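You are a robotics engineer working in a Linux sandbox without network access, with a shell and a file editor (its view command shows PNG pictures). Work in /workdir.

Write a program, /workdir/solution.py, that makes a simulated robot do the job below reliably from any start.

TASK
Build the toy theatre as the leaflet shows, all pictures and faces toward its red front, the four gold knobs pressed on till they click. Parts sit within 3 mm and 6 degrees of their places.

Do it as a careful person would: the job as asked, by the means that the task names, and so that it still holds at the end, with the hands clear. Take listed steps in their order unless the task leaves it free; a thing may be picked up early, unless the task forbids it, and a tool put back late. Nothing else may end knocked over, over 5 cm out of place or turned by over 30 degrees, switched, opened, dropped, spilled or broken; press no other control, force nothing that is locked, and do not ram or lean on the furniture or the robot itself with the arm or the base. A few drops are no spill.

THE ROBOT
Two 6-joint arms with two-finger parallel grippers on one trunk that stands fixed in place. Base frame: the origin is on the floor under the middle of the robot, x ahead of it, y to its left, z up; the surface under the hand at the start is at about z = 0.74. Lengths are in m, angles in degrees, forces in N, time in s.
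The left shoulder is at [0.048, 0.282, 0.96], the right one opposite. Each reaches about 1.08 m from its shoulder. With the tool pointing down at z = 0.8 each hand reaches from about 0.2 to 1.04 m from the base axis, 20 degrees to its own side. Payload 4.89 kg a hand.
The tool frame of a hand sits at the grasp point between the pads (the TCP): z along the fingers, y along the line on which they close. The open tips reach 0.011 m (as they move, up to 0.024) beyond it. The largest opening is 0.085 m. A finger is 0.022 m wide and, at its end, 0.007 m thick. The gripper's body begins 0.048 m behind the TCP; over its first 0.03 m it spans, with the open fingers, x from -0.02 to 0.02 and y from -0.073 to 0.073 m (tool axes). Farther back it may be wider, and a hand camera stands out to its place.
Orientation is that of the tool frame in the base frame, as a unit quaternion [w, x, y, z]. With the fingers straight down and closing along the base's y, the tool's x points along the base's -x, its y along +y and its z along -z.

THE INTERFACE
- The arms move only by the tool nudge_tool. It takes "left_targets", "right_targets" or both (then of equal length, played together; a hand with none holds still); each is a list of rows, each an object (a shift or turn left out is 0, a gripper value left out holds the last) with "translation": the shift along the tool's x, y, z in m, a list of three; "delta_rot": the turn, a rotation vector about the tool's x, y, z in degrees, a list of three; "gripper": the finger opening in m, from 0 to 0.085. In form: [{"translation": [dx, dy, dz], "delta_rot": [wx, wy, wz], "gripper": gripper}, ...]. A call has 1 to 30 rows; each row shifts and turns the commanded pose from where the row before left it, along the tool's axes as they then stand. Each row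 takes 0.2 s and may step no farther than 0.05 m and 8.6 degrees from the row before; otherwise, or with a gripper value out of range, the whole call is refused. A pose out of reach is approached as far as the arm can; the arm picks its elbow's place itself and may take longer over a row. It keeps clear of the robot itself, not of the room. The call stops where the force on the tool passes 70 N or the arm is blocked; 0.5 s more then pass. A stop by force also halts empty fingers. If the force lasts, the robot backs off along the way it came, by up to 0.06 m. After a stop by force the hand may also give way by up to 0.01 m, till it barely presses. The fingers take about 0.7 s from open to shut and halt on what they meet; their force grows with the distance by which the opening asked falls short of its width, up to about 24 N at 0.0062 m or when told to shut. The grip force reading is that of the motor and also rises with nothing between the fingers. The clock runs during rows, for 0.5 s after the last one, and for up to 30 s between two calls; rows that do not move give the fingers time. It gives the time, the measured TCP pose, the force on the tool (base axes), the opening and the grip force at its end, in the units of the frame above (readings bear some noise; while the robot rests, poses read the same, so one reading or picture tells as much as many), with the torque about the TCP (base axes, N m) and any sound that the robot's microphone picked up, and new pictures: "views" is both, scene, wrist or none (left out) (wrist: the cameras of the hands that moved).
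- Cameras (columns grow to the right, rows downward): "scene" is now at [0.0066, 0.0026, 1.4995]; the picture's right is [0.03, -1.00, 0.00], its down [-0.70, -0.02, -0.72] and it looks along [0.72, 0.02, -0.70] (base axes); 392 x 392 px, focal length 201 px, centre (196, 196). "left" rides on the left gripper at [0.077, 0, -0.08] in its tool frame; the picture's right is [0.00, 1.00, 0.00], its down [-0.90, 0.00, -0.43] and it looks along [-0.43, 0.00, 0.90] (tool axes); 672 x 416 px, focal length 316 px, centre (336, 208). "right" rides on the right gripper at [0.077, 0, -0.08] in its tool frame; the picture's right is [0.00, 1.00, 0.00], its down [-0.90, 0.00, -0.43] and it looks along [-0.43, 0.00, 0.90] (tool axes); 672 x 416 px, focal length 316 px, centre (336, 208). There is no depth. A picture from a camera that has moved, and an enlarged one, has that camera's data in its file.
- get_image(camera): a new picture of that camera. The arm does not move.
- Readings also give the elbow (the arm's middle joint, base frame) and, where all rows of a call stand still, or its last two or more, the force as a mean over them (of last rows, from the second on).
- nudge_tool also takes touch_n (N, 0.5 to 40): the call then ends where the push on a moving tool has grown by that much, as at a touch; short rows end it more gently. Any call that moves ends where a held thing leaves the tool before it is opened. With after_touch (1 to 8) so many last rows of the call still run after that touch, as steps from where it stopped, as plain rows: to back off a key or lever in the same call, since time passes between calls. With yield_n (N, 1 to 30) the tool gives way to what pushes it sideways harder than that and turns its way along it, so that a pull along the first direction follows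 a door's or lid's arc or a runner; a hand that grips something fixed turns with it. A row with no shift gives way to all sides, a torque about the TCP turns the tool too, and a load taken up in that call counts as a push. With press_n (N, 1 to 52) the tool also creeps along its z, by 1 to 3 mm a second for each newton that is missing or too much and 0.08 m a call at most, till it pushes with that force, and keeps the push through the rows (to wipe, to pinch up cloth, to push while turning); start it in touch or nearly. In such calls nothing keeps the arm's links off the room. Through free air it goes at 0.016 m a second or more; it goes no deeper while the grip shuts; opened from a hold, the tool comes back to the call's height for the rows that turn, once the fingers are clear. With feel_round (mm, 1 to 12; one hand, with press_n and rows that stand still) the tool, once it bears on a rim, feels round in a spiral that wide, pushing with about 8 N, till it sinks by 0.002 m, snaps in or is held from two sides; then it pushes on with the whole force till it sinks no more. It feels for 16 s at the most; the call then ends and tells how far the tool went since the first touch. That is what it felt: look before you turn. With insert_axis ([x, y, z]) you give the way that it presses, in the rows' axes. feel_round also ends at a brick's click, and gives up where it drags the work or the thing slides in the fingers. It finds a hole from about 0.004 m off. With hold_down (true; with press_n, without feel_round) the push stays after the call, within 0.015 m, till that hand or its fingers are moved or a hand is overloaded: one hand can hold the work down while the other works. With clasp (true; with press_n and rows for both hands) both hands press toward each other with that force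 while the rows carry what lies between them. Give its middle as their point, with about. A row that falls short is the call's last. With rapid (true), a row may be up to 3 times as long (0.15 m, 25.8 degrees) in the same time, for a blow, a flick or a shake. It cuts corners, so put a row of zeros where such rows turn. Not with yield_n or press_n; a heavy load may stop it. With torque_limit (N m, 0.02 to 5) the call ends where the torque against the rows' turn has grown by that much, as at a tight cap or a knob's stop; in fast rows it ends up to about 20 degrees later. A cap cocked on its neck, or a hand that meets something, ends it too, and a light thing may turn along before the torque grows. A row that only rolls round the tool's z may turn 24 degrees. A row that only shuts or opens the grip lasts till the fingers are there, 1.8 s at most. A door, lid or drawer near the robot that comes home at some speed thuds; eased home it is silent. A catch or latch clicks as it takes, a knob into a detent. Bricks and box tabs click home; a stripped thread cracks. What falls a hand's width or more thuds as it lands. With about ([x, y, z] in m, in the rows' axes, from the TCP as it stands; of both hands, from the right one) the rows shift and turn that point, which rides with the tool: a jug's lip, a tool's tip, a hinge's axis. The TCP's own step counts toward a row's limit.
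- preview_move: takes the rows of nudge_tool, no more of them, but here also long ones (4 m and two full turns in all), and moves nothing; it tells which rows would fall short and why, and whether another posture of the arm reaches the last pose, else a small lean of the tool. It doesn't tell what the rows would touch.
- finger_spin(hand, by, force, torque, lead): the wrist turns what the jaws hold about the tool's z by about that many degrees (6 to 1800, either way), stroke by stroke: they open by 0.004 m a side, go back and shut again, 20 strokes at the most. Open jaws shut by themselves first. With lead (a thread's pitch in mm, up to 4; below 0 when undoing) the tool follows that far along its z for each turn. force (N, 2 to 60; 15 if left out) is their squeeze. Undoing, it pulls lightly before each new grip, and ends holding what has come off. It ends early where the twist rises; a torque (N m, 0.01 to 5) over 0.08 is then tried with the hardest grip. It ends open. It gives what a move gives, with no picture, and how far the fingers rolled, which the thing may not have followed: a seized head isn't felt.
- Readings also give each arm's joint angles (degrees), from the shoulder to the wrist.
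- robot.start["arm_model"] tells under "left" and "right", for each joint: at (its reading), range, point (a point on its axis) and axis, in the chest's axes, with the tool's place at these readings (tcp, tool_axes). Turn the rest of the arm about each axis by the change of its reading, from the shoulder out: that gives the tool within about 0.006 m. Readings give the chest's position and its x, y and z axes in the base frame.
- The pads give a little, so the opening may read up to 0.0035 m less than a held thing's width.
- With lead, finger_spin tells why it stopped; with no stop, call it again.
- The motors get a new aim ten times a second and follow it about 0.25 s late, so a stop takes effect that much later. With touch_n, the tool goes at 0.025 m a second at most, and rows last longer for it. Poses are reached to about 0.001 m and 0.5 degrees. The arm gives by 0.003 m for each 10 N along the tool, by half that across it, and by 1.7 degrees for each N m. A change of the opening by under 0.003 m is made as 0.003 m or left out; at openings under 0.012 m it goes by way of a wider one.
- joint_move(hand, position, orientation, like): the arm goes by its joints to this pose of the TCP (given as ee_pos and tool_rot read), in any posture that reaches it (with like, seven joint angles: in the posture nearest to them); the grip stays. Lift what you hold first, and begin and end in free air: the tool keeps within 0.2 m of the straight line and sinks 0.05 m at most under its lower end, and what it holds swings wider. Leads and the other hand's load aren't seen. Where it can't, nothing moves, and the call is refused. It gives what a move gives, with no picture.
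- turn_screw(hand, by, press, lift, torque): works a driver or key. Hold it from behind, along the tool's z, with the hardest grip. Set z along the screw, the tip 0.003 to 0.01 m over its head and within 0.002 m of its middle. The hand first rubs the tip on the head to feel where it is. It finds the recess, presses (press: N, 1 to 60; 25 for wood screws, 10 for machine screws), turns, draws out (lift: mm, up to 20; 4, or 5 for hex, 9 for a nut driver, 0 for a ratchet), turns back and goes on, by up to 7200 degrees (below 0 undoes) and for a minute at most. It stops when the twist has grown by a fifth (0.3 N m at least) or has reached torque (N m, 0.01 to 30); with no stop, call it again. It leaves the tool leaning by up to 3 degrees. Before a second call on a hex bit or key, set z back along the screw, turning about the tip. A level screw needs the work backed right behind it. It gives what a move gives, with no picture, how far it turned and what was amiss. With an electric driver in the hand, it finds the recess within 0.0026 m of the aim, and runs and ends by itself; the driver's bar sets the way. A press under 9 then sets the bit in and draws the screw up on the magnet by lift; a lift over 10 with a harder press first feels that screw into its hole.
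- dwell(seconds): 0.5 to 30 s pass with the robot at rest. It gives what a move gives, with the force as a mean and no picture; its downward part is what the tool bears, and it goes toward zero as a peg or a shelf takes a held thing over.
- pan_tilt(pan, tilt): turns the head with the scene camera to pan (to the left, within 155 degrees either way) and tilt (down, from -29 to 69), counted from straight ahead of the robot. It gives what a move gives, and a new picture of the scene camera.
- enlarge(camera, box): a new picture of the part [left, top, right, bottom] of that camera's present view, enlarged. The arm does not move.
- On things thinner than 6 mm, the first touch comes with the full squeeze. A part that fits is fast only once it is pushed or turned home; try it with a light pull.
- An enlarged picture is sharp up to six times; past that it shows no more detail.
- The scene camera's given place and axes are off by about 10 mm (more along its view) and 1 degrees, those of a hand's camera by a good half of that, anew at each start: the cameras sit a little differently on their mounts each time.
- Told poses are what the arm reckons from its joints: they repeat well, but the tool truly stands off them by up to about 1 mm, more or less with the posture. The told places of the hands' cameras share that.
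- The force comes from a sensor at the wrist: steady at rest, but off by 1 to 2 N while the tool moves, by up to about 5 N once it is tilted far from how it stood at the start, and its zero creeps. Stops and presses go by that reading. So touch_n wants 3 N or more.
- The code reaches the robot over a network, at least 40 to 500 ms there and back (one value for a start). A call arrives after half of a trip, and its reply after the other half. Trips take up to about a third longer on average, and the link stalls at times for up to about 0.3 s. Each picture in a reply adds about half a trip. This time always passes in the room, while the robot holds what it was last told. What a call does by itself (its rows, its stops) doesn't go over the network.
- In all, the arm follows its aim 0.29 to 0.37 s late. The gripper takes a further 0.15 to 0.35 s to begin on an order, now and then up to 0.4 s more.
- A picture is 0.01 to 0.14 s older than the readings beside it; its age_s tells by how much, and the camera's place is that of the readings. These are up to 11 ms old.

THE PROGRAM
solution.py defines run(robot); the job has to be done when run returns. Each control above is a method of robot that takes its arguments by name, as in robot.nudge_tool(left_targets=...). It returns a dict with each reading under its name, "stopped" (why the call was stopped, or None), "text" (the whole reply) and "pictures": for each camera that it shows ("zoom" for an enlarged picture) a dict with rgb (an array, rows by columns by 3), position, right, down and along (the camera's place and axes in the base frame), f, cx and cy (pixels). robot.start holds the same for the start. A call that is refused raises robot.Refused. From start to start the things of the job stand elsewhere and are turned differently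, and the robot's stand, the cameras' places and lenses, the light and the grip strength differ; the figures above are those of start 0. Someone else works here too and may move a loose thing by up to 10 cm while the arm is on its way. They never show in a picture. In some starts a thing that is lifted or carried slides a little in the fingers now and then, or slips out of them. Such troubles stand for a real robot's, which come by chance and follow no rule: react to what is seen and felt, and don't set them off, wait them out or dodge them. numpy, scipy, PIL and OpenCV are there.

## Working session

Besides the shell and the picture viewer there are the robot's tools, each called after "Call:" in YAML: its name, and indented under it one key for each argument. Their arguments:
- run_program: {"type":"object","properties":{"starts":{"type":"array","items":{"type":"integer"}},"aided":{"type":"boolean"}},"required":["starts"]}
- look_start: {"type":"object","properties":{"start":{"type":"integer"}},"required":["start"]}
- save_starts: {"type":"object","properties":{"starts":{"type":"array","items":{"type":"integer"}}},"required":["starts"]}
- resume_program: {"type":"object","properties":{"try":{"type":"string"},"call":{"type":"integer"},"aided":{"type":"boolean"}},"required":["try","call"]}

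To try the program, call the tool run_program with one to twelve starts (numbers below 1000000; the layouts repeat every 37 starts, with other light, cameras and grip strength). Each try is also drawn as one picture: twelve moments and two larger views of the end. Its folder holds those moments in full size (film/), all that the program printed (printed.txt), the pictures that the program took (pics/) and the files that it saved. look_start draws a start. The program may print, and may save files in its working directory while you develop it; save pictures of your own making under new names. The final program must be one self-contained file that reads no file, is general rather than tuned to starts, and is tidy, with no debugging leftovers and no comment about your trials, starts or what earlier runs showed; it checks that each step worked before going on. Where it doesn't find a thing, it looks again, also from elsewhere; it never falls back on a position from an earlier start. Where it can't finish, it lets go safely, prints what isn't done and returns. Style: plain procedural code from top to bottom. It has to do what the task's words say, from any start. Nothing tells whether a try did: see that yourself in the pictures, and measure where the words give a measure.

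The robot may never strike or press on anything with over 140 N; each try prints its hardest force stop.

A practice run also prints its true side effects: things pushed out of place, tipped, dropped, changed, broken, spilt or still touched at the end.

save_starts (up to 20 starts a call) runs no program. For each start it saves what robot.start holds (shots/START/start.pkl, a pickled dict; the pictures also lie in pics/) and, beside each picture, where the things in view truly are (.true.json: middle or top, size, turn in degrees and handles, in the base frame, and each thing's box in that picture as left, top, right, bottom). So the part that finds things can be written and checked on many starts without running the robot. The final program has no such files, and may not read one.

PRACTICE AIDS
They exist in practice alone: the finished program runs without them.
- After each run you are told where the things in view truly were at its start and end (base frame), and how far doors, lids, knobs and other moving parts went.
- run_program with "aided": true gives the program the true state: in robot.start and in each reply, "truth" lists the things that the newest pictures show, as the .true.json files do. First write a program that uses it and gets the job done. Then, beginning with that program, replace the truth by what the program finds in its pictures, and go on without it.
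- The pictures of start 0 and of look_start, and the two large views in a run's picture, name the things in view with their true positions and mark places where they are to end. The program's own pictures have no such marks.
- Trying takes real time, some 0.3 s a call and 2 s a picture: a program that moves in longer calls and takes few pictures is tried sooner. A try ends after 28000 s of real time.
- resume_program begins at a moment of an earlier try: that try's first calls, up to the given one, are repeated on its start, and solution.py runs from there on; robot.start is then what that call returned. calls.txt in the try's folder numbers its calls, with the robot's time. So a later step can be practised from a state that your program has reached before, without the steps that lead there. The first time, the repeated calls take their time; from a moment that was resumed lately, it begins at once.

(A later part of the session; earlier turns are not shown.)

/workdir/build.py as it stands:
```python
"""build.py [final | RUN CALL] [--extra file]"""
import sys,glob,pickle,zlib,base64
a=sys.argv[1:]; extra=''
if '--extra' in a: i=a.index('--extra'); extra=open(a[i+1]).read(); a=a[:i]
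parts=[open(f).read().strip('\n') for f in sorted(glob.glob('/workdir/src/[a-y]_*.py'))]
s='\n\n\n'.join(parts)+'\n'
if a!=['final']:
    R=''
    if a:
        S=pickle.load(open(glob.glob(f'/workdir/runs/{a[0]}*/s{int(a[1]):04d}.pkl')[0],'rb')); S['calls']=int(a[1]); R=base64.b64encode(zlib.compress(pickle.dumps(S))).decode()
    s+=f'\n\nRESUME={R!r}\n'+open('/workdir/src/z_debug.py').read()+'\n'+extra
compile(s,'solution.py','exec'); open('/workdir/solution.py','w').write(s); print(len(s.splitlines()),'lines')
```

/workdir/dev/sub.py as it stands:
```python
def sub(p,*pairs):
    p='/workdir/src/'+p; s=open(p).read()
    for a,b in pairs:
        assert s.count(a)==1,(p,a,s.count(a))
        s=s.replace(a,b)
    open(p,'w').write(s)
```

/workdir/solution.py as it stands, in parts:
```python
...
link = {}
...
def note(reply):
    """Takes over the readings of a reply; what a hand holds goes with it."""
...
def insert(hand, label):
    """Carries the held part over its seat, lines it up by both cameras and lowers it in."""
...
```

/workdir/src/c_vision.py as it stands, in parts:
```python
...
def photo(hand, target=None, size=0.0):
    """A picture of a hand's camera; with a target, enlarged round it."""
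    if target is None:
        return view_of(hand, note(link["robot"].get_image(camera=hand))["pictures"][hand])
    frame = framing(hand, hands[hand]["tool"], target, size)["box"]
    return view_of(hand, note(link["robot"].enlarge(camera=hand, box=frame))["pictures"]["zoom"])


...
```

Call:
run_program:
  starts: [0,2,9,12,13,16]

```text
start 0: the program ran to its end; ended at 8 s after 6 calls; force stops 0; side effects: none; picture: runs/016_start0/film.png
truly, at the start (base frame, m): theatre stage middle [0.707, 0.018, 0.758], turned -96.0 degrees; toadstool flat middle [0.638, 0.339, 0.774], turned -96.0 degrees; hill flat middle [0.702, 0.332, 0.773], turned -96.0 degrees; fir tree flat middle [0.775, 0.375, 0.801], turned -96.0 degrees; apple tree flat middle [0.764, 0.275, 0.8], turned -96.0 degrees; castle backdrop middle [0.844, 0.317, 0.808], turned -96.0 degrees; curtain flat middle [0.786, -0.221, 0.812], turned -81.0 degrees; curtain flat middle [0.801, -0.32, 0.812], turned -81.0 degrees; peg doll middle [0.628, -0.38, 0.767], turned -161.0 degrees; peg doll middle [0.634, -0.206, 0.772], turned -160.0 degrees; peg doll middle [0.87, -0.342, 0.766], turned -72.0 degrees; theatre post middle [0.7, -0.209, 0.827], turned -81.0 degrees; theatre post middle [0.707, -0.258, 0.827], turned -81.0 degrees; theatre post middle [0.715, -0.308, 0.827], turned -81.0 degrees; theatre post middle [0.723, -0.357, 0.827], turned -81.0 degrees; star gable middle [0.562, 0.0, 0.766], turned -79.0 degrees
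truly, at the end (base frame, m): theatre stage middle [0.707, 0.018, 0.758], turned -96.0 degrees; toadstool flat middle [0.638, 0.339, 0.774], turned -96.0 degrees; hill flat middle [0.702, 0.332, 0.773], turned -96.0 degrees; fir tree flat middle [0.775, 0.375, 0.801], turned -96.0 degrees; apple tree flat middle [0.764, 0.275, 0.8], turned -96.0 degrees; castle backdrop middle [0.844, 0.317, 0.808], turned -96.0 degrees; curtain flat middle [0.786, -0.221, 0.812], turned -81.0 degrees; curtain flat middle [0.801, -0.32, 0.812], turned -81.0 degrees; peg doll middle [0.628, -0.38, 0.767], turned -161.0 degrees; peg doll middle [0.634, -0.206, 0.772], turned -160.0 degrees; peg doll middle [0.87, -0.342, 0.766], turned -72.0 degrees; theatre post middle [0.7, -0.209, 0.827], turned -81.0 degrees; theatre post middle [0.707, -0.258, 0.827], turned -81.0 degrees; theatre post middle [0.715, -0.308, 0.827], turned -81.0 degrees; theatre post middle [0.723, -0.357, 0.827], turned -81.0 degrees; star gable middle [0.562, 0.0, 0.766], turned -79.0 degrees
ution.py", line 1777, in g
    try: r=f(*a,**k)
           ~^^^^^^^^
  File "solution.py", line 935, in overview
    views.append(photo(hand))
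                 ~~~~~^^^^^^
  File "solution.py", line 1777, in g
    try: r=f(*a,**k)
           ~^^^^^^^^
  File "solution.py", line 549, in photo
    return view_of(hand, note(link["robot"].get_image(camera=hand))["pictures"][hand])
                         ~~~~^^^^^^^^^^^^^^^^^^^^^^^^^^^^^^^^^^^^^^
  File "solution.py", line 353, in note
    w, x, y, z = reply[hand + "_tool_rot"]
                 ~~~~~^^^^^^^^^^^^^^^^^^^^
KeyError: 'left_tool_rot'

start 2: the program ran to its end; ended at 10 s after 6 calls; force stops 0; side effects: none; picture: runs/016_start2/film.png
truly, at the start (base frame, m): theatre stage middle [0.893, 0.047, 0.758], turned 94.0 degrees; toadstool flat middle [0.768, 0.33, 0.774], turned -97.0 degrees; hill flat middle [0.833, 0.322, 0.773], turned -97.0 degrees; fir tree flat middle [0.906, 0.364, 0.801], turned -97.0 degrees; apple tree flat middle [0.893, 0.264, 0.8], turned -97.0 degrees; castle backdrop middle [0.974, 0.305, 0.808], turned -97.0 degrees; curtain flat middle [1.001, -0.232, 0.812], turned -95.0 degrees; curtain flat middle [0.993, -0.332, 0.812], turned -95.0 degrees; peg doll middle [0.763, -0.276, 0.767], turned -8.0 degrees; peg doll middle [0.829, -0.33, 0.772], turned 101.0 degrees; peg doll middle [0.906, -0.136, 0.766], turned -29.0 degrees; theatre post middle [0.92, -0.2, 0.827], turned -95.0 degrees; theatre post middle [0.916, -0.25, 0.827], turned -95.0 degrees; theatre post middle [0.912, -0.3, 0.827], turned -95.0 degrees; theatre post middle [0.907, -0.35, 0.827], turned -95.0 degrees; star gable middle [0.718, -0.017, 0.766], turned 65.0 degrees
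truly, at the end (base frame, m): theatre stage middle [0.893, 0.047, 0.758], turned 94.0 degrees; toadstool flat middle [0.768, 0.33, 0.774], turned -97.0 degrees; hill flat middle [0.833, 0.322, 0.773], turned -97.0 degrees; apple tree flat middle [0.893, 0.264, 0.8], turned -97.0 degrees; castle backdrop middle [0.974, 0.305, 0.808], turned -97.0 degrees; curtain flat middle [1.001, -0.232, 0.812], turned -95.0 degrees; curtain flat middle [0.993, -0.332, 0.812], turned -95.0 degrees; peg doll middle [0.763, -0.276, 0.767], turned -8.0 degrees; peg doll middle [0.829, -0.33, 0.772], turned 101.0 degrees; peg doll middle [0.906, -0.136, 0.766], turned -29.0 degrees; theatre post middle [0.92, -0.2, 0.827], turned -95.0 degrees; theatre post middle [0.916, -0.25, 0.827], turned -95.0 degrees; theatre post middle [0.912, -0.3, 0.827], turned -95.0 degrees; theatre post middle [0.907, -0.35, 0.827], turned -95.0 degrees; star gable middle [0.718, -0.017, 0.766], turned 65.0 degrees; back bar middle [0.705, -0.292, 0.745], turned -86.0 degrees
ution.py", line 1777, in g
    try: r=f(*a,**k)
           ~^^^^^^^^
  File "solution.py", line 935, in overview
    views.append(photo(hand))
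                 ~~~~~^^^^^^
  File "solution.py", line 1777, in g
    try: r=f(*a,**k)
           ~^^^^^^^^
  File "solution.py", line 549, in photo
    return view_of(hand, note(link["robot"].get_image(camera=hand))["pictures"][hand])
                         ~~~~^^^^^^^^^^^^^^^^^^^^^^^^^^^^^^^^^^^^^^
  File "solution.py", line 353, in note
    w, x, y, z = reply[hand + "_tool_rot"]
                 ~~~~~^^^^^^^^^^^^^^^^^^^^
KeyError: 'left_tool_rot'

start 9: the program ran to its end; ended at 10 s after 6 calls; force stops 0; side effects: none; picture: runs/016_start9/film.png
truly, at the start (base frame, m): theatre stage middle [0.569, 0.022, 0.758], turned -111.0 degrees; toadstool flat middle [0.426, 0.37, 0.774], turned -107.0 degrees; hill flat middle [0.488, 0.352, 0.773], turned -107.0 degrees; fir tree flat middle [0.567, 0.38, 0.801], turned -107.0 degrees; apple tree flat middle [0.538, 0.284, 0.8], turned -107.0 degrees; castle backdrop middle [0.624, 0.311, 0.808], turned -107.0 degrees; curtain flat middle [0.565, -0.236, 0.812], turned -69.0 degrees; curtain flat middle [0.601, -0.329, 0.812], turned -69.0 degrees; peg doll middle [0.783, -0.297, 0.767], turned 19.0 degrees; peg doll middle [0.414, -0.005, 0.772], turned 166.0 degrees; peg doll middle [0.335, -0.266, 0.766], turned 75.0 degrees; theatre post middle [0.479, -0.242, 0.827], turned -69.0 degrees; theatre post middle [0.497, -0.289, 0.827], turned -69.0 degrees; theatre post middle [0.515, -0.336, 0.827], turned -69.0 degrees; theatre post middle [0.533, -0.382, 0.827], turned -69.0 degrees; star gable middle [0.351, 0.015, 0.766], turned -96.0 degrees
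truly, at the end (base frame, m): theatre stage middle [0.569, 0.022, 0.758], turned -111.0 degrees; toadstool flat middle [0.426, 0.37, 0.774], turned -107.0 degrees; hill flat middle [0.488, 0.352, 0.773], turned -107.0 degrees; fir tree flat middle [0.567, 0.38, 0.801], turned -107.0 degrees; apple tree flat middle [0.538, 0.284, 0.8], turned -107.0 degrees; castle backdrop middle [0.624, 0.311, 0.808], turned -107.0 degrees; curtain flat middle [0.565, -0.236, 0.812], turned -69.0 degrees; curtain flat middle [0.601, -0.329, 0.812], turned -69.0 degrees; peg doll middle [0.783, -0.297, 0.767], turned 19.0 degrees; peg doll middle [0.414, -0.005, 0.772], turned 166.0 degrees; peg doll middle [0.335, -0.266, 0.766], turned 75.0 degrees; theatre post middle [0.479, -0.242, 0.827], turned -69.0 degrees; theatre post middle [0.497, -0.289, 0.827], turned -69.0 degrees; theatre post middle [0.515, -0.336, 0.827], turned -69.0 degrees; theatre post middle [0.533, -0.382, 0.827], turned -69.0 degrees; star gable middle [0.351, 0.015, 0.766], turned -96.0 degrees
ution.py", line 1777, in g
    try: r=f(*a,**k)
           ~^^^^^^^^
  File "solution.py", line 935, in overview
    views.append(photo(hand))
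                 ~~~~~^^^^^^
  File "solution.py", line 1777, in g
    try: r=f(*a,**k)
           ~^^^^^^^^
  File "solution.py", line 549, in photo
    return view_of(hand, note(link["robot"].get_image(camera=hand))["pictures"][hand])
                         ~~~~^^^^^^^^^^^^^^^^^^^^^^^^^^^^^^^^^^^^^^
  File "solution.py", line 353, in note
    w, x, y, z = reply[hand + "_tool_rot"]
                 ~~~~~^^^^^^^^^^^^^^^^^^^^
KeyError: 'left_tool_rot'

start 12: the program ran to its end; ended at 10 s after 6 calls; force stops 0; side effects: none; picture: runs/016_start12/film.png
truly, at the start (base frame, m): theatre stage middle [0.853, 0.015, 0.758], turned -121.0 degrees; toadstool flat middle [0.722, 0.338, 0.774], turned -96.0 degrees; hill flat middle [0.787, 0.331, 0.773], turned -96.0 degrees; fir tree flat middle [0.86, 0.373, 0.801], turned -96.0 degrees; apple tree flat middle [0.848, 0.274, 0.8], turned -96.0 degrees; castle backdrop middle [0.928, 0.315, 0.808], turned -96.0 degrees; curtain flat middle [0.927, -0.217, 0.812], turned -84.0 degrees; curtain flat middle [0.938, -0.316, 0.812], turned -84.0 degrees; peg doll middle [1.051, -0.287, 0.767], turned -174.0 degrees; peg doll middle [0.623, -0.087, 0.772], turned -166.0 degrees; peg doll middle [0.749, -0.353, 0.766], turned 114.0 degrees; theatre post middle [0.841, -0.201, 0.827], turned -84.0 degrees; theatre post middle [0.847, -0.251, 0.827], turned -84.0 degrees; theatre post middle [0.852, -0.3, 0.827], turned -84.0 degrees; theatre post middle [0.857, -0.35, 0.827], turned -84.0 degrees; star gable middle [0.671, 0.047, 0.766], turned -92.0 degrees
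truly, at the end (base frame, m): theatre stage middle [0.853, 0.015, 0.758], turned -121.0 degrees; toadstool flat middle [0.722, 0.338, 0.774], turned -96.0 degrees; hill flat middle [0.787, 0.331, 0.773], turned -96.0 degrees; apple tree flat middle [0.848, 0.274, 0.8], turned -96.0 degrees; castle backdrop middle [0.928, 0.315, 0.808], turned -96.0 degrees; curtain flat middle [0.927, -0.217, 0.812], turned -84.0 degrees; curtain flat middle [0.938, -0.316, 0.812], turned -84.0 degrees; peg doll middle [0.623, -0.087, 0.772], turned -166.0 degrees; peg doll middle [0.749, -0.353, 0.766], turned 114.0 degrees; theatre post middle [0.841, -0.201, 0.827], turned -84.0 degrees; theatre post middle [0.847, -0.251, 0.827], turned -84.0 degrees; theatre post middle [0.852, -0.3, 0.827], turned -84.0 degrees; theatre post middle [0.857, -0.35, 0.827], turned -84.0 degrees; star gable middle [0.671, 0.047, 0.766], turned -92.0 degrees; back bar middle [0.661, -0.285, 0.745], turned 98.0 degrees; post knob middle [0.653, 0.427, 0.75], turned -20.0 degrees
ution.py", line 1777, in g
    try: r=f(*a,**k)
           ~^^^^^^^^
  File "solution.py", line 935, in overview
    views.append(photo(hand))
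                 ~~~~~^^^^^^
  File "solution.py", line 1777, in g
    try: r=f(*a,**k)
           ~^^^^^^^^
  File "solution.py", line 549, in photo
    return view_of(hand, note(link["robot"].get_image(camera=hand))["pictures"][hand])
                         ~~~~^^^^^^^^^^^^^^^^^^^^^^^^^^^^^^^^^^^^^^
  File "solution.py", line 353, in note
    w, x, y, z = reply[hand + "_tool_rot"]
                 ~~~~~^^^^^^^^^^^^^^^^^^^^
KeyError: 'left_tool_rot'

start 13: the program ran to its end; ended at 13 s after 6 calls; force stops 0; side effects: none; picture: runs/016_start13/film.png
truly, at the start (base frame, m): theatre stage middle [0.787, -0.027, 0.758], turned 4.0 degrees; toadstool flat middle [0.678, 0.251, 0.774], turned -84.0 degrees; hill flat middle [0.743, 0.258, 0.773], turned -84.0 degrees; fir tree flat middle [0.805, 0.315, 0.801], turned -84.0 degrees; apple tree flat middle [0.815, 0.216, 0.8], turned -84.0 degrees; castle backdrop middle [0.884, 0.273, 0.808], turned -84.0 degrees; curtain flat middle [0.844, -0.216, 0.812], turned -77.0 degrees; curtain flat middle [0.867, -0.313, 0.812], turned -77.0 degrees; peg doll middle [0.583, -0.29, 0.767], turned 75.0 degrees; peg doll middle [0.736, -0.47, 0.772], turned -121.0 degrees; peg doll middle [0.686, -0.493, 0.766], turned -11.0 degrees; theatre post middle [0.757, -0.211, 0.827], turned -77.0 degrees; theatre post middle [0.769, -0.26, 0.827], turned -77.0 degrees; theatre post middle [0.78, -0.308, 0.827], turned -77.0 degrees; theatre post middle [0.792, -0.357, 0.827], turned -77.0 degrees; star gable middle [0.601, -0.033, 0.766], turned -89.0 degrees
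truly, at the end (base frame, m): theatre stage middle [0.787, -0.027, 0.758], turned 4.0 degrees; toadstool flat middle [0.678, 0.251, 0.774], turned -84.0 degrees; hill flat middle [0.743, 0.258, 0.773], turned -84.0 degrees; fir tree flat middle [0.805, 0.315, 0.801], turned -84.0 degrees; apple tree flat middle [0.815, 0.216, 0.8], turned -84.0 degrees; castle backdrop middle [0.884, 0.273, 0.808], turned -84.0 degrees; curtain flat middle [0.844, -0.216, 0.812], turned -77.0 degrees; curtain flat middle [0.867, -0.313, 0.812], turned -77.0 degrees; peg doll middle [0.583, -0.29, 0.767], turned 75.0 degrees; peg doll middle [0.736, -0.47, 0.772], turned -121.0 degrees; peg doll middle [0.686, -0.493, 0.766], turned -11.0 degrees; theatre post middle [0.757, -0.211, 0.827], turned -77.0 degrees; theatre post middle [0.769, -0.26, 0.827], turned -77.0 degrees; theatre post middle [0.78, -0.308, 0.827], turned -77.0 degrees; theatre post middle [0.792, -0.357, 0.827], turned -77.0 degrees; star gable middle [0.601, -0.033, 0.766], turned -89.0 degrees
ution.py", line 1777, in g
    try: r=f(*a,**k)
           ~^^^^^^^^
  File "solution.py", line 935, in overview
    views.append(photo(hand))
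                 ~~~~~^^^^^^
  File "solution.py", line 1777, in g
    try: r=f(*a,**k)
           ~^^^^^^^^
  File "solution.py", line 549, in photo
    return view_of(hand, note(link["robot"].get_image(camera=hand))["pictures"][hand])
                         ~~~~^^^^^^^^^^^^^^^^^^^^^^^^^^^^^^^^^^^^^^
  File "solution.py", line 353, in note
    w, x, y, z = reply[hand + "_tool_rot"]
                 ~~~~~^^^^^^^^^^^^^^^^^^^^
KeyError: 'left_tool_rot'

start 16: the program ran to its end; ended at 9 s after 6 calls; force stops 0; side effects: none; picture: runs/016_start16/film.png
truly, at the start (base frame, m): theatre stage middle [0.884, -0.049, 0.758], turned -4.0 degrees; toadstool flat middle [0.784, 0.291, 0.774], turned -103.0 degrees; hill flat middle [0.847, 0.276, 0.773], turned -103.0 degrees; fir tree flat middle [0.924, 0.309, 0.801], turned -103.0 degrees; apple tree flat middle [0.901, 0.212, 0.8], turned -103.0 degrees; castle backdrop middle [0.985, 0.243, 0.808], turned -103.0 degrees; curtain flat middle [0.989, -0.217, 0.812], turned -78.0 degrees; curtain flat middle [1.01, -0.315, 0.812], turned -78.0 degrees; peg doll middle [0.897, 0.071, 0.767], turned 95.0 degrees; peg doll middle [1.029, -0.444, 0.772], turned 109.0 degrees; peg doll middle [0.778, -0.18, 0.766], turned -40.0 degrees; theatre post middle [0.902, -0.211, 0.827], turned -78.0 degrees; theatre post middle [0.913, -0.26, 0.827], turned -78.0 degrees; theatre post middle [0.923, -0.308, 0.827], turned -78.0 degrees; theatre post middle [0.934, -0.357, 0.827], turned -78.0 degrees; star gable middle [0.689, -0.21, 0.766], turned 90.0 degrees
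truly, at the end (base frame, m): theatre stage middle [0.884, -0.049, 0.758], turned -4.0 degrees; hill flat middle [0.847, 0.276, 0.773], turned -103.0 degrees; fir tree flat middle [0.924, 0.309, 0.801], turned -103.0 degrees; apple tree flat middle [0.901, 0.212, 0.8], turned -103.0 degrees; castle backdrop middle [0.985, 0.243, 0.808], turned -103.0 degrees; curtain flat middle [0.989, -0.217, 0.812], turned -78.0 degrees; curtain flat middle [1.01, -0.315, 0.812], turned -78.0 degrees; peg doll middle [0.897, 0.071, 0.767], turned 95.0 degrees; peg doll middle [0.778, -0.18, 0.766], turned -40.0 degrees; theatre post middle [0.902, -0.211, 0.827], turned -78.0 degrees; theatre post middle [0.913, -0.26, 0.827], turned -78.0 degrees; theatre post middle [0.923, -0.308, 0.827], turned -78.0 degrees; theatre post middle [0.934, -0.357, 0.827], turned -78.0 degrees; star gable middle [0.689, -0.21, 0.766], turned 90.0 degrees; back bar middle [0.782, -0.405, 0.745], turned -78.0 degrees; post knob middle [0.693, 0.184, 0.75], turned -69.0 degrees
ution.py", line 1777, in g
    try: r=f(*a,**k)
           ~^^^^^^^^
  File "solution.py", line 935, in overview
    views.append(photo(hand))
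                 ~~~~~^^^^^^
  File "solution.py", line 1777, in g
    try: r=f(*a,**k)
           ~^^^^^^^^
  File "solution.py", line 549, in photo
    return view_of(hand, note(link["robot"].get_image(camera=hand))["pictures"][hand])
                         ~~~~^^^^^^^^^^^^^^^^^^^^^^^^^^^^^^^^^^^^^^
  File "solution.py", line 353, in note
    w, x, y, z = reply[hand + "_tool_rot"]
                 ~~~~~^^^^^^^^^^^^^^^^^^^^
KeyError: 'left_tool_rot'
```

```bash
cd /workdir; cat dev/sub.py; python3 - <<'E'
import sys; sys.path.insert(0,'dev')
from sub import sub
sub('c_vision.py',('note(link["robot"].get_image(camera=hand))','link["robot"].get_image(camera=hand)'),('note(link["robot"].enlarge(camera=hand, box=frame))','link["robot"].enlarge(camera=hand, box=frame)'))
E
python3 build.py; python3 -m pyflakes solution.py 2>/dev/null | head
```

```text
def sub(p,*pairs):
    p='/workdir/src/'+p; s=open(p).read()
    for a,b in pairs:
        assert s.count(a)==1,(p,a,s.count(a))
        s=s.replace(a,b)
    open(p,'w').write(s)
1823 lines
```

Call:
run_program:
  starts: [0,13]

```text
start 0: the program ran to its end; ended at 1257 s after 817 calls; force stops 0; side effects: none; picture: runs/017_start0/film.png
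truly, at the start (base frame, m): theatre stage middle [0.707, 0.018, 0.758], turned -96.0 degrees; toadstool flat middle [0.638, 0.339, 0.774], turned -96.0 degrees; hill flat middle [0.702, 0.332, 0.773], turned -96.0 degrees; fir tree flat middle [0.775, 0.375, 0.801], turned -96.0 degrees; apple tree flat middle [0.764, 0.275, 0.8], turned -96.0 degrees; castle backdrop middle [0.844, 0.317, 0.808], turned -96.0 degrees; curtain flat middle [0.786, -0.221, 0.812], turned -81.0 degrees; curtain flat middle [0.801, -0.32, 0.812], turned -81.0 degrees; peg doll middle [0.628, -0.38, 0.767], turned -161.0 degrees; peg doll middle [0.634, -0.206, 0.772], turned -160.0 degrees; peg doll middle [0.87, -0.342, 0.766], turned -72.0 degrees; theatre post middle [0.7, -0.209, 0.827], turned -81.0 degrees; theatre post middle [0.707, -0.258, 0.827], turned -81.0 degrees; theatre post middle [0.715, -0.308, 0.827], turned -81.0 degrees; theatre post middle [0.723, -0.357, 0.827], turned -81.0 degrees; star gable middle [0.562, 0.0, 0.766], turned -79.0 degrees
truly, at the end (base frame, m): theatre stage middle [0.707, 0.018, 0.758], turned -96.0 degrees; hill flat middle [0.742, 0.015, 0.779], turned -96.0 degrees; fir tree flat middle [0.722, 0.083, 0.807], turned -96.0 degrees; apple tree flat middle [0.707, -0.048, 0.806], turned -96.0 degrees; castle backdrop middle [0.77, 0.012, 0.814], turned -96.0 degrees; curtain flat middle [0.636, -0.058, 0.818], turned -96.0 degrees; curtain flat middle [0.802, -0.32, 0.812], turned -81.0 degrees; peg doll middle [0.677, 0.061, 0.793], turned -97.0 degrees; peg doll middle [0.705, 0.022, 0.798], turned -96.0 degrees; peg doll middle [0.653, 0.006, 0.792], turned -96.0 degrees; theatre post middle [0.785, 0.125, 0.827], turned 24.0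 degrees; theatre post middle [0.759, -0.103, 0.827], turned -112.0 degrees; theatre post middle [0.655, 0.14, 0.827], turned -37.0 degrees; theatre post middle [0.63, -0.089, 0.827], turned 7.0 degrees; star gable middle [0.643, 0.025, 0.917], turned -96.0 degrees; back bar middle [0.772, 0.011, 0.896], turned -96.0 degrees
Mishap: the curtain 1 does not sit right
Mishap: the curtain 1 does not sit right
Mishap: the curtain 1 does not sit right
Mishap: the curtain 1 does not sit right
Mishap: the knob 4 does not sit right
Mishap: the knob 4 is not where it was
Mishap: the knob 4 is not where it was
Mishap: the knob 4 is not where it was

start 13: the program ran to its end; ended at 2519 s after 1428 calls; force stops 0; side effects: th knob0 is still touched; picture: runs/017_start13/film.png
truly, at the start (base frame, m): theatre stage middle [0.787, -0.027, 0.758], turned 4.0 degrees; toadstool flat middle [0.678, 0.251, 0.774], turned -84.0 degrees; hill flat middle [0.743, 0.258, 0.773], turned -84.0 degrees; fir tree flat middle [0.805, 0.315, 0.801], turned -84.0 degrees; apple tree flat middle [0.815, 0.216, 0.8], turned -84.0 degrees; castle backdrop middle [0.884, 0.273, 0.808], turned -84.0 degrees; curtain flat middle [0.844, -0.216, 0.812], turned -77.0 degrees; curtain flat middle [0.867, -0.313, 0.812], turned -77.0 degrees; peg doll middle [0.583, -0.29, 0.767], turned 75.0 degrees; peg doll middle [0.736, -0.47, 0.772], turned -121.0 degrees; peg doll middle [0.686, -0.493, 0.766], turned -11.0 degrees; theatre post middle [0.757, -0.211, 0.827], turned -77.0 degrees; theatre post middle [0.769, -0.26, 0.827], turned -77.0 degrees; theatre post middle [0.78, -0.308, 0.827], turned -77.0 degrees; theatre post middle [0.792, -0.357, 0.827], turned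 -77.0 degrees; star gable middle [0.601, -0.033, 0.766], turned -89.0 degrees
truly, at the end (base frame, m): theatre stage middle [0.785, -0.026, 0.758], turned 4.0 degrees; toadstool flat middle [0.845, -0.046, 0.78], turned 4.0 degrees; hill flat middle [0.783, 0.008, 0.779], turned 4.0 degrees; fir tree flat middle [0.719, -0.021, 0.807], turned 4.0 degrees; apple tree flat middle [0.851, -0.014, 0.806], turned 4.0 degrees; castle backdrop middle [0.78, 0.041, 0.814], turned 4.0 degrees; curtain flat middle [0.829, -0.319, 0.76], turned 15.0 degrees; curtain flat middle [0.707, -0.097, 0.818], turned 4.0 degrees; peg doll middle [0.748, -0.064, 0.793], turned 4.0 degrees; peg doll middle [0.782, -0.029, 0.798], turned 4.0 degrees; peg doll middle [0.807, -0.077, 0.792], turned 4.0 degrees; theatre post middle [0.895, 0.048, 0.828], turned -40.0 degrees; theatre post middle [0.675, -0.099, 0.827], turned -41.0 degrees; theatre post middle [0.905, -0.083, 0.827], turned -72.0 degrees; star gable middle [0.79, -0.091, 0.917], turned 3.0 degrees; back bar middle [0.779, 0.05, 0.888], turned 0.0 degrees
Mishap: stopped in row 7 (right hand): the held thing left the tool; the commanded pose is now the measured one
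Mishap: the part for the right curtain was not found
Mishap: the part for the right curtain was not found
Mishap: the part for the right curtain was not found
Mishap: the part for the right curtain was not found
Mishap: the backdrop did not go in
Mishap: the backdrop does not sit right
Mishap: the post 1 does not sit right
Mishap: the back bar is out of reach as it is held
Mishap: the gable did not go in
Mishap: the knob 3 does not sit right
Mishap: the knob 3 is not where it was
Mishap: the knob 3 is not where it was
Mishap: the knob 3 does not sit right
Mishap: the fingers missed the knob 1
Mishap: the fingers missed the knob 1
Mishap: the fingers missed the knob 2
Mishap: the fingers missed the knob 1
Mishap: the knob 4 is not seen in the hand
Mishap: the knob 4 is not seen in the hand
Mishap: the knob 4 is not seen in the hand
Mishap: the knob 4 is not seen in the hand
```

```bash
cd /workdir; ls runs | tail -4; grep -vE "stop: force|  meas" runs/017_start0/log.txt | cut -c1-150 | head -150
```

```text
016_start2
016_start9
017_start0
017_start13
[36 59 16] == room
[36 59 19] == green doll
[36 59 19]  plan green doll right lean 0 worth 0.99
[39 80 19]   look 0.77 [0.8, -1.4, 0.0] [0.0, 0.0, 0.0]
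[42 87 19]   grip 23.6 [0.3, 0.1, -0.2]
[63 112 22]   facing -11.9
[72 123 22]   facing -0.0
[72 123 22] == wizard
[72 123 24]  plan wizard right lean 12 worth 0.95
[75 128 24]   look 0.91 [-0.2, -0.9, 0.0] [0.0, 0.0, 0.0]
[78 136 24]   grip 23.6 [0.6, 0.4, 0.1]
[97 158 28]   facing -61.8
[106 172 28]   facing -6.9
[116 184 28]   facing 0.1
[116 184 28] == queen
[116 184 29]  plan queen right lean 12 worth 0.94
[119 191 29]   look 0.92 [0.1, -0.8, 0.0] [0.0, 0.0, 0.0]
[122 198 29]   grip 23.6 [0.2, 0.4, -0.2]
[142 223 32]   facing None
[144 227 32]   facing None
[146 230 33]   facing -137.6
[158 254 33]   facing -0.7
[158 254 33] == hill
[158 254 34]  plan hill left lean 12 worth 0.69
[162 263 34]   look 0.95 [-0.9, -0.3, -0.0] [-0.3, 0.0, 0.1]
[166 270 34]   grip 4.0 [1.0, -0.2, -0.2]
[183 291 36] == toadstool
[183 291 36]  plan toadstool left lean 12 worth 0.94
[186 297 36]   look 0.80 [1.7, -0.2, -0.1] [0.0, 0.1, 0.0]
[189 303 36]   grip 4.0 [0.8, -0.3, -0.4]
[205 323 39] == apple tree
[205 323 39]  plan apple tree left lean 0 worth 0.97
[208 329 39]   look 0.91 [0.9, 0.9, -0.2] [3.4, -0.1, 0.1]
[211 334 39]   grip 4.0 [-0.2, 0.0, 0.5]
[228 355 42] == fir
[228 355 42]  plan fir left lean 0 worth 0.97
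[231 361 42]   look 0.86 [0.6, 0.3, -0.0] [2.2, 0.0, 0.0]
[235 369 42]   grip 4.0 [1.2, 0.3, 0.1]
[253 389 44] == left curtain
[253 389 44]  plan curtain 1 right lean 0 worth 0.97
[256 395 44]   look 0.77 [0.0, 1.0, 0.2] [-2.8, 0.2, 0.1]
[259 400 44]   grip 4.0 [-0.7, 0.2, -0.5]
[274 423 46]    stop: row 16 (right): the force on the too [] [0.6554, 0.1069, 0.8847] [0.3, 0.7, 0.0]
[280 427 47] !! check_seated the curtain 1 does not sit right
[282 431 47] -- look again
[299 453 51]    missing []
[299 453 51] == left curtain
[299 453 51]  plan curtain 1 right lean 0 worth 0.97
[302 462 51]   look 0.95 [0.5, -0.6, -3.1] [-0.1, 0.4, -0.3]
[305 468 51]   grip 4.0 [1.2, 0.6, -0.4]
[322 486 53] !! check_seated the curtain 1 does not sit right
[324 491 53] -- look again
[341 512 57]    missing []
[341 512 57] == left curtain
[341 512 57]  plan curtain 1 left lean 0 worth 0.97
[344 520 57]   look 0.96 [0.2, 0.4, -0.8] [-0.1, 0.1, -0.2]
[347 526 57]   grip 4.0 [-0.4, 0.2, 0.6]
[364 545 59] !! check_seated the curtain 1 does not sit right
[366 549 59] -- look again
[384 575 63]    missing []
[384 575 63] == left curtain
[384 575 63]  plan curtain 1 left lean 0 worth 0.97
[387 583 63]   look 0.94 [-0.0, 0.3, -1.6] [-0.1, 1.2, 0.4]
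[390 588 63]   grip 4.0 [0.5, 0.5, 0.5]
[403 605 65]    stop: row 17 (left): the force on the tool [] [0.6552, 0.1045, 0.8842] [-0.2, 0.4, 0.3]
[409 609 66] !! check_seated the curtain 1 does not sit right
[409 609 66] == right curtain
[409 609 66]  plan curtain 1 left lean 0 worth 0.97
[412 612 66]   look 0.92 [0.1, 0.1, -4.0] [-0.1, 0.6, 0.3]
[416 619 66]   grip 4.0 [-0.4, 0.4, 0.7]
[438 643 68] == backdrop
[438 643 68]  plan backdrop left lean 0 worth 0.97
[441 648 68]   look 0.92 [-0.4, -1.4, -0.0] [3.0, -0.1, -0.0]
[445 655 68]   grip 4.0 [0.3, 0.6, -0.2]
[461 673 70] == back left post
[461 673 76]  plan post 1 right lean 12 worth 0.71
[465 687 77]   look 0.96 [-0.0, 0.3, -0.0] [0.1, 0.0, 0.1]
[470 695 77]   grip 14.0 [0.2, 1.1, 0.1]
[489 723 80] == back right post
[489 723 85]  plan post 2 right lean 0 worth 0.74
[492 734 85]   look 0.96 [0.0, 0.4, -0.0] [0.1, -0.0, 0.1]
[496 741 85]   grip 14.0 [0.3, 0.8, 0.2]
[513 763 87] == front left post
[513 763 87]  plan post 3 right lean 0 worth 0.98
[516 768 88]   look 0.95 [0.3, 0.7, -0.0] [0.1, 0.0, 0.1]
[521 776 88]   grip 14.0 [0.2, 0.6, 0.3]
[539 804 90] == front right post
[539 804 91]  plan post 4 right lean 0 worth 0.77
[542 811 92]   look 0.95 [-0.6, 1.0, -0.1] [0.1, 0.1, 0.1]
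[544 816 92]   grip 14.0 [0.5, 1.0, 0.8]
[561 840 94] == back bar
[561 840 94]  plan back bar right lean 0 worth 0.97
[564 845 94]   look 0.97 [-0.4, 0.1, -0.0] [0.0, 0.0, -0.2]
[567 851 94]   grip 22.0 [0.5, 0.9, 0.1]
[584 873 97] == gable
[584 873 97]  plan gable left lean 0 worth 0.97
[587 878 97]   look 0.95 [0.6, 0.0, 0.0] [0.0, 0.0, -0.2]
[591 884 97]   grip 4.0 [-0.5, -0.2, 0.6]
[613 913 100] == back left knob
[613 913 113]  plan knob 1 left lean 0 worth 0.75
[616 932 113]   look 0.95 [1.2, 0.2, 0.0] [0.0, 0.0, 0.0]
[619 938 113]   grip 17.6 [0.2, 0.3, 1.0]
[644 970 116]    stop: row 11 (left): the force on the tool [] [0.7841, 0.1253, 0.9465] [-0.1, 0.3, 3.1]
[645 973 116]    stop:  ['heard: snap'] [0.7848, 0.1248, 0.945] [-0.2, 0.6, 14.1]
[647 976 116] == back right knob
[647 976 126]  plan knob 2 right lean 0 worth 0.73
[650 993 126]   look 0.93 [-0.3, -1.0, 0.0] [0.0, 0.0, 0.0]
[652 999 126]   grip 18.0 [0.6, 1.2, 0.2]
[678 1037 130]    stop: row 11 (right): the force on the too [] [0.76, -0.1034, 0.9466] [0.6, 1.0, 1.2]
[679 1039 130]    stop:  ['heard: snap'] [0.7604, -0.1038, 0.9448] [0.4, 0.7, 15.4]
[681 1042 130] == front left knob
[681 1042 135]  plan knob 3 left lean 0 worth 0.72
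[684 1052 135]   look 0.91 [0.9, 0.3, 0.0] [0.0, 0.0, 0.0]
[688 1059 135]   grip 17.2 [0.3, 0.3, 0.7]
[713 1092 138]    stop: row 12 (left): the force on the tool [] [0.6569, 0.1402, 0.9465] [-0.5, -0.1, 2.2]
[714 1095 138]    stop:  ['heard: snap'] [0.657, 0.1405, 0.9447] [0.0, -0.1, 14.9]
[716 1097 138] == front right knob
[716 1097 142]  plan knob 4 left lean 0 worth 0.71
[719 1106 142]   look 0.95 [-0.2, -1.3, 0.0] [0.0, 0.0, 0.0]
[722 1112 142]   grip 17.6 [-0.5, 0.1, 0.6]
[736 1135 144]    stop: row 12 (left): the force on the tool [] [0.6301, -0.0874, 0.9354] [-0.1, -0.1, 1.5]
[744 1143 146]    stop: row 11 (left): the force on the tool [] [0.6289, -0.0875, 0.9355] [0.1, -0.2, 1.4]
[747 1145 147]    stop:  ['heard: thud'] [0.6289, -0.0875, 0.9355] [0.1, -0.3, 0.7]
[750 1148 148] !! check_seated the knob 4 does not sit right
[752 1152 148] -- look again
[769 1174 149]    missing []
[769 1174 149] == front right knob
[769 1174 151]  plan knob 4 left lean 55 worth 0.25
[772 1183 151] !! look_at the knob 4 is not where it was
[774 1187 151] -- look again
[791 1209 152]    missing []
[791 1209 152] == front right knob
[791 1209 155]  plan knob 4 left lean 55 worth 0.25
[794 1218 155] !! look_at the knob 4 is not where it was
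[796 1223 155] -- look again
[813 1245 156]    missing []
[813 1245 156] == front right knob
[813 1245 159]  plan knob 4 left lean 55 worth 0.25
[816 1254 159] !! look_at the knob 4 is not where it was
[817 1257 159] end
```

```bash
cd /workdir; awk '/== left curtain/{f=1} /== right curtain/{f=0} f' runs/017_start0/log.txt | cut -c1-170; awk '/== front right knob/{c++} c==1' runs/017_start0/log.txt | cut -c1-170; ls runs/017_start0 | grep -E "^o0(2[6-9]|7[2-5])"
```

```text
[253 389 44] == left curtain
[253 389 44]  plan curtain 1 right lean 0 worth 0.97
[256 395 44]   look 0.77 [0.0, 1.0, 0.2] [-2.8, 0.2, 0.1]
[259 400 44]   grip 4.0 [-0.7, 0.2, -0.5]
[266 412 45]   meas 0.80 off [-0.6, -1.5, 43.8] [0.1, 0.2, 0.7] chg [-0.6, 0.3, 1.0] [0.1, -0.1, 0.2] stage [0.5, -0.1, -0.1]
[271 416 46]   meas 0.82 off [0.4, -0.3, 16.4] [0.1, -0.4, -0.4] chg [0.5, 0.1, -0.6] [0.0, -0.2, 0.2] stage [0.1, -0.1, 0.0]
[274 423 46]    stop: row 16 (right): the force on the too [] [0.6554, 0.1069, 0.8847] [0.3, 0.7, 0.0]
[276 423 46]   meas 0.89 off [-0.4, 0.5, 6.0] [0.1, -0.0, 0.0] chg [-0.0, 0.1, -0.2] [0.1, -0.0, 0.2] stage [-0.2, -0.1, -0.0]
[280 427 47]   meas 0.87 off [-0.6, 0.3, 6.2] [-0.0, 0.0, 0.2] chg [-0.1, 0.1, 6.2] [-0.1, 0.0, 0.2] stage [0.1, 0.4, 0.0]
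[280 427 47] !! check_seated the curtain 1 does not sit right
[282 431 47] -- look again
[299 453 51]    missing []
[299 453 51] == left curtain
[299 453 51]  plan curtain 1 right lean 0 worth 0.97
[302 462 51]   look 0.95 [0.5, -0.6, -3.1] [-0.1, 0.4, -0.3]
[305 468 51]   grip 4.0 [1.2, 0.6, -0.4]
[311 474 52]   meas 0.87 off [-0.6, -0.3, 40.3] [0.1, -0.4, 0.3] chg [-0.3, 0.1, -2.4] [0.1, -0.4, 0.2] stage [0.3, -0.1, -0.1]
[314 476 52]   meas 0.85 off [-0.5, -0.3, 16.0] [0.0, -0.1, 0.0] chg [-0.3, -0.1, -0.5] [-0.0, -0.0, 0.2] stage [0.0, -0.1, 0.0]
[318 482 53]   meas 0.87 off [0.3, -0.1, 0.8] [-0.1, -0.0, 0.0] chg [-0.0, -0.3, 0.4] [-0.1, 0.1, 0.2] stage [-0.1, -0.1, -0.0]
[322 486 53]   meas 0.87 off [0.3, -0.1, 2.6] [1.7, 0.1, 0.2] chg [0.2, 0.1, 2.6] [1.7, 0.1, 0.2] stage [0.1, 0.1, 0.0]
[322 486 53] !! check_seated the curtain 1 does not sit right
[324 491 53] -- look again
[341 512 57]    missing []
[341 512 57] == left curtain
[341 512 57]  plan curtain 1 left lean 0 worth 0.97
[344 520 57]   look 0.96 [0.2, 0.4, -0.8] [-0.1, 0.1, -0.2]
[347 526 57]   grip 4.0 [-0.4, 0.2, 0.6]
[354 534 58]   meas 0.90 off [-0.8, 0.5, 40.9] [0.1, -0.3, 0.4] chg [-0.2, -0.1, -1.3] [-0.1, -0.3, -0.0] stage [0.2, -0.1, -0.0]
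[357 536 59]   meas 0.85 off [-0.4, 0.2, 16.7] [0.0, 0.1, -0.2] chg [-0.0, -0.3, -0.2] [-0.2, -0.0, -0.1] stage [-0.0, 0.1, -0.0]
[360 541 59]   meas 0.93 off [-0.7, 0.4, 6.1] [0.3, 0.4, -0.1] chg [-0.3, 0.7, 5.6] [0.2, 0.2, -0.1] stage [-0.0, 0.4, 0.0]
[364 545 59]   meas 0.93 off [-0.4, -0.0, 6.5] [-0.1, -0.1, -0.2] chg [-0.0, -0.6, 6.5] [-0.4, -0.4, -0.1] stage [-0.3, -0.2, -0.0]
[364 545 59] !! check_seated the curtain 1 does not sit right
[366 549 59] -- look again
[384 575 63]    missing []
[384 575 63] == left curtain
[384 575 63]  plan curtain 1 left lean 0 worth 0.97
[387 583 63]   look 0.94 [-0.0, 0.3, -1.6] [-0.1, 1.2, 0.4]
[390 588 63]   grip 4.0 [0.5, 0.5, 0.5]
[397 597 64]   meas 0.89 off [-0.5, 0.5, 44.3] [0.3, -0.9, -0.4] chg [-0.1, 0.1, 1.7] [-0.0, -1.1, -0.1] stage [0.2, -0.1, 0.0]
[400 599 65]   meas 0.84 off [-0.9, 0.1, 16.7] [-0.0, 0.4, 0.0] chg [-0.4, 0.4, -0.3] [0.0, 0.2, -0.1] stage [-0.1, 0.5, 0.1]
[403 605 65]    stop: row 17 (left): the force on the tool [] [0.6552, 0.1045, 0.8842] [-0.2, 0.4, 0.3]
[405 605 65]   meas 0.91 off [0.1, 0.2, 6.4] [-0.1, -0.0, -0.0] chg [0.1, -0.2, -0.1] [-0.2, -0.1, -0.1] stage [-0.0, -0.2, 0.0]
[409 609 66]   meas 0.94 off [0.2, -0.3, 6.5] [2.1, -0.1, -0.1] chg [0.0, -0.2, 6.5] [2.2, -0.0, -0.1] stage [-0.0, 0.2, -0.1]
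[409 609 66] !! check_seated the curtain 1 does not sit right
[716 1097 138] == front right knob
[716 1097 142]  plan knob 4 left lean 0 worth 0.71
[719 1106 142]   look 0.95 [-0.2, -1.3, 0.0] [0.0, 0.0, 0.0]
[722 1112 142]   grip 17.6 [-0.5, 0.1, 0.6]
[729 1125 143]   meas 0.61 off [1.3, 3.7, 35.4] [-0.2, -0.0, 0.0] chg [0.6, 0.2, -1.0] [-0.1, -0.2, 0.1] stage [-0.6, 0.1, -0.0]
[729 1125 143]   meas 0.57 off [2.8, 4.3, 33.2] [0.9, -1.2, 0.0] chg [2.2, 0.1, -3.2] [0.2, -1.7, 0.1] stage [-0.0, -0.1, -0.0]
[732 1128 144]   meas 0.53 off [-0.4, -0.4, 12.4] [0.1, -0.2, 0.0] chg [-0.4, -0.0, 1.2] [0.1, 0.0, 0.1] stage [0.1, 0.1, -0.1]
[732 1128 144]   meas 0.54 off [0.2, -0.4, 10.6] [0.5, -0.5, 0.0] chg [0.4, -0.4, -0.6] [0.3, -0.5, 0.2] stage [0.1, -0.0, 0.0]
[736 1135 144]    stop: row 12 (left): the force on the tool [] [0.6301, -0.0874, 0.9354] [-0.1, -0.1, 1.5]
[738 1135 145]   meas 0.68 off [-0.9, 0.2, 7.0] [-0.2, -0.2, -0.0] chg [-1.2, -0.0, 2.7] [0.1, -0.0, -0.2] stage [-0.1, -0.1, 0.1]
[738 1135 145]   meas 0.59 off [-1.3, 0.8, 5.9] [-0.4, -0.3, -0.0] chg [-0.9, 0.2, 1.6] [-0.1, -0.0, -0.0] stage [-0.0, 0.1, 0.0]
[742 1138 146]   meas 0.62 off [-0.8, -0.9, 12.5] [0.6, -0.2, 0.0] chg [-1.0, -0.1, 1.9] [0.3, -0.2, -0.2] stage [0.0, -0.3, 0.0]
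[742 1138 146]   meas 0.55 off [0.4, 0.0, 9.2] [0.3, -0.3, 0.0] chg [0.8, -0.1, -1.4] [-0.1, -0.2, -0.0] stage [-0.0, 0.1, -0.1]
[744 1143 146]    stop: row 11 (left): the force on the tool [] [0.6289, -0.0875, 0.9355] [0.1, -0.2, 1.4]
[746 1143 147]   meas 0.59 off [-0.2, -1.3, 6.1] [0.2, -0.0, 0.0] chg [-0.9, -0.6, 1.4] [-0.2, -0.1, -0.1] stage [-0.2, 0.1, 0.1]
[746 1143 147]   meas 0.49 off [6.9, 3.8, -5.8] [0.6, 0.1, 0.0] chg [7.7, -0.1, -10.4] [0.2, -0.2, 0.2] stage [0.1, -0.1, -0.0]
[747 1145 147]    stop:  ['heard: thud'] [0.6289, -0.0875, 0.9355] [0.1, -0.3, 0.7]
[750 1148 148]   meas 0.21 off [7.1, 3.2, -4.9] [0.6, 0.1, 0.0] chg [0.6, -1.0, -4.9] [0.0, 0.0, 0.1] stage [0.0, 0.3, 0.1]
[750 1148 148] !! check_seated the knob 4 does not sit right
[752 1152 148] -- look again
[769 1174 149]    missing []
o0266_curtain1.jpg
o0271_curtain1.jpg
o0276_curtain1.jpg
o0280_curtain1.jpg
o0729_knob4.jpg
o0732_knob4.jpg
o0738_knob4.jpg
o0742_knob4.jpg
o0746_knob4.jpg
o0750_knob4.jpg
```

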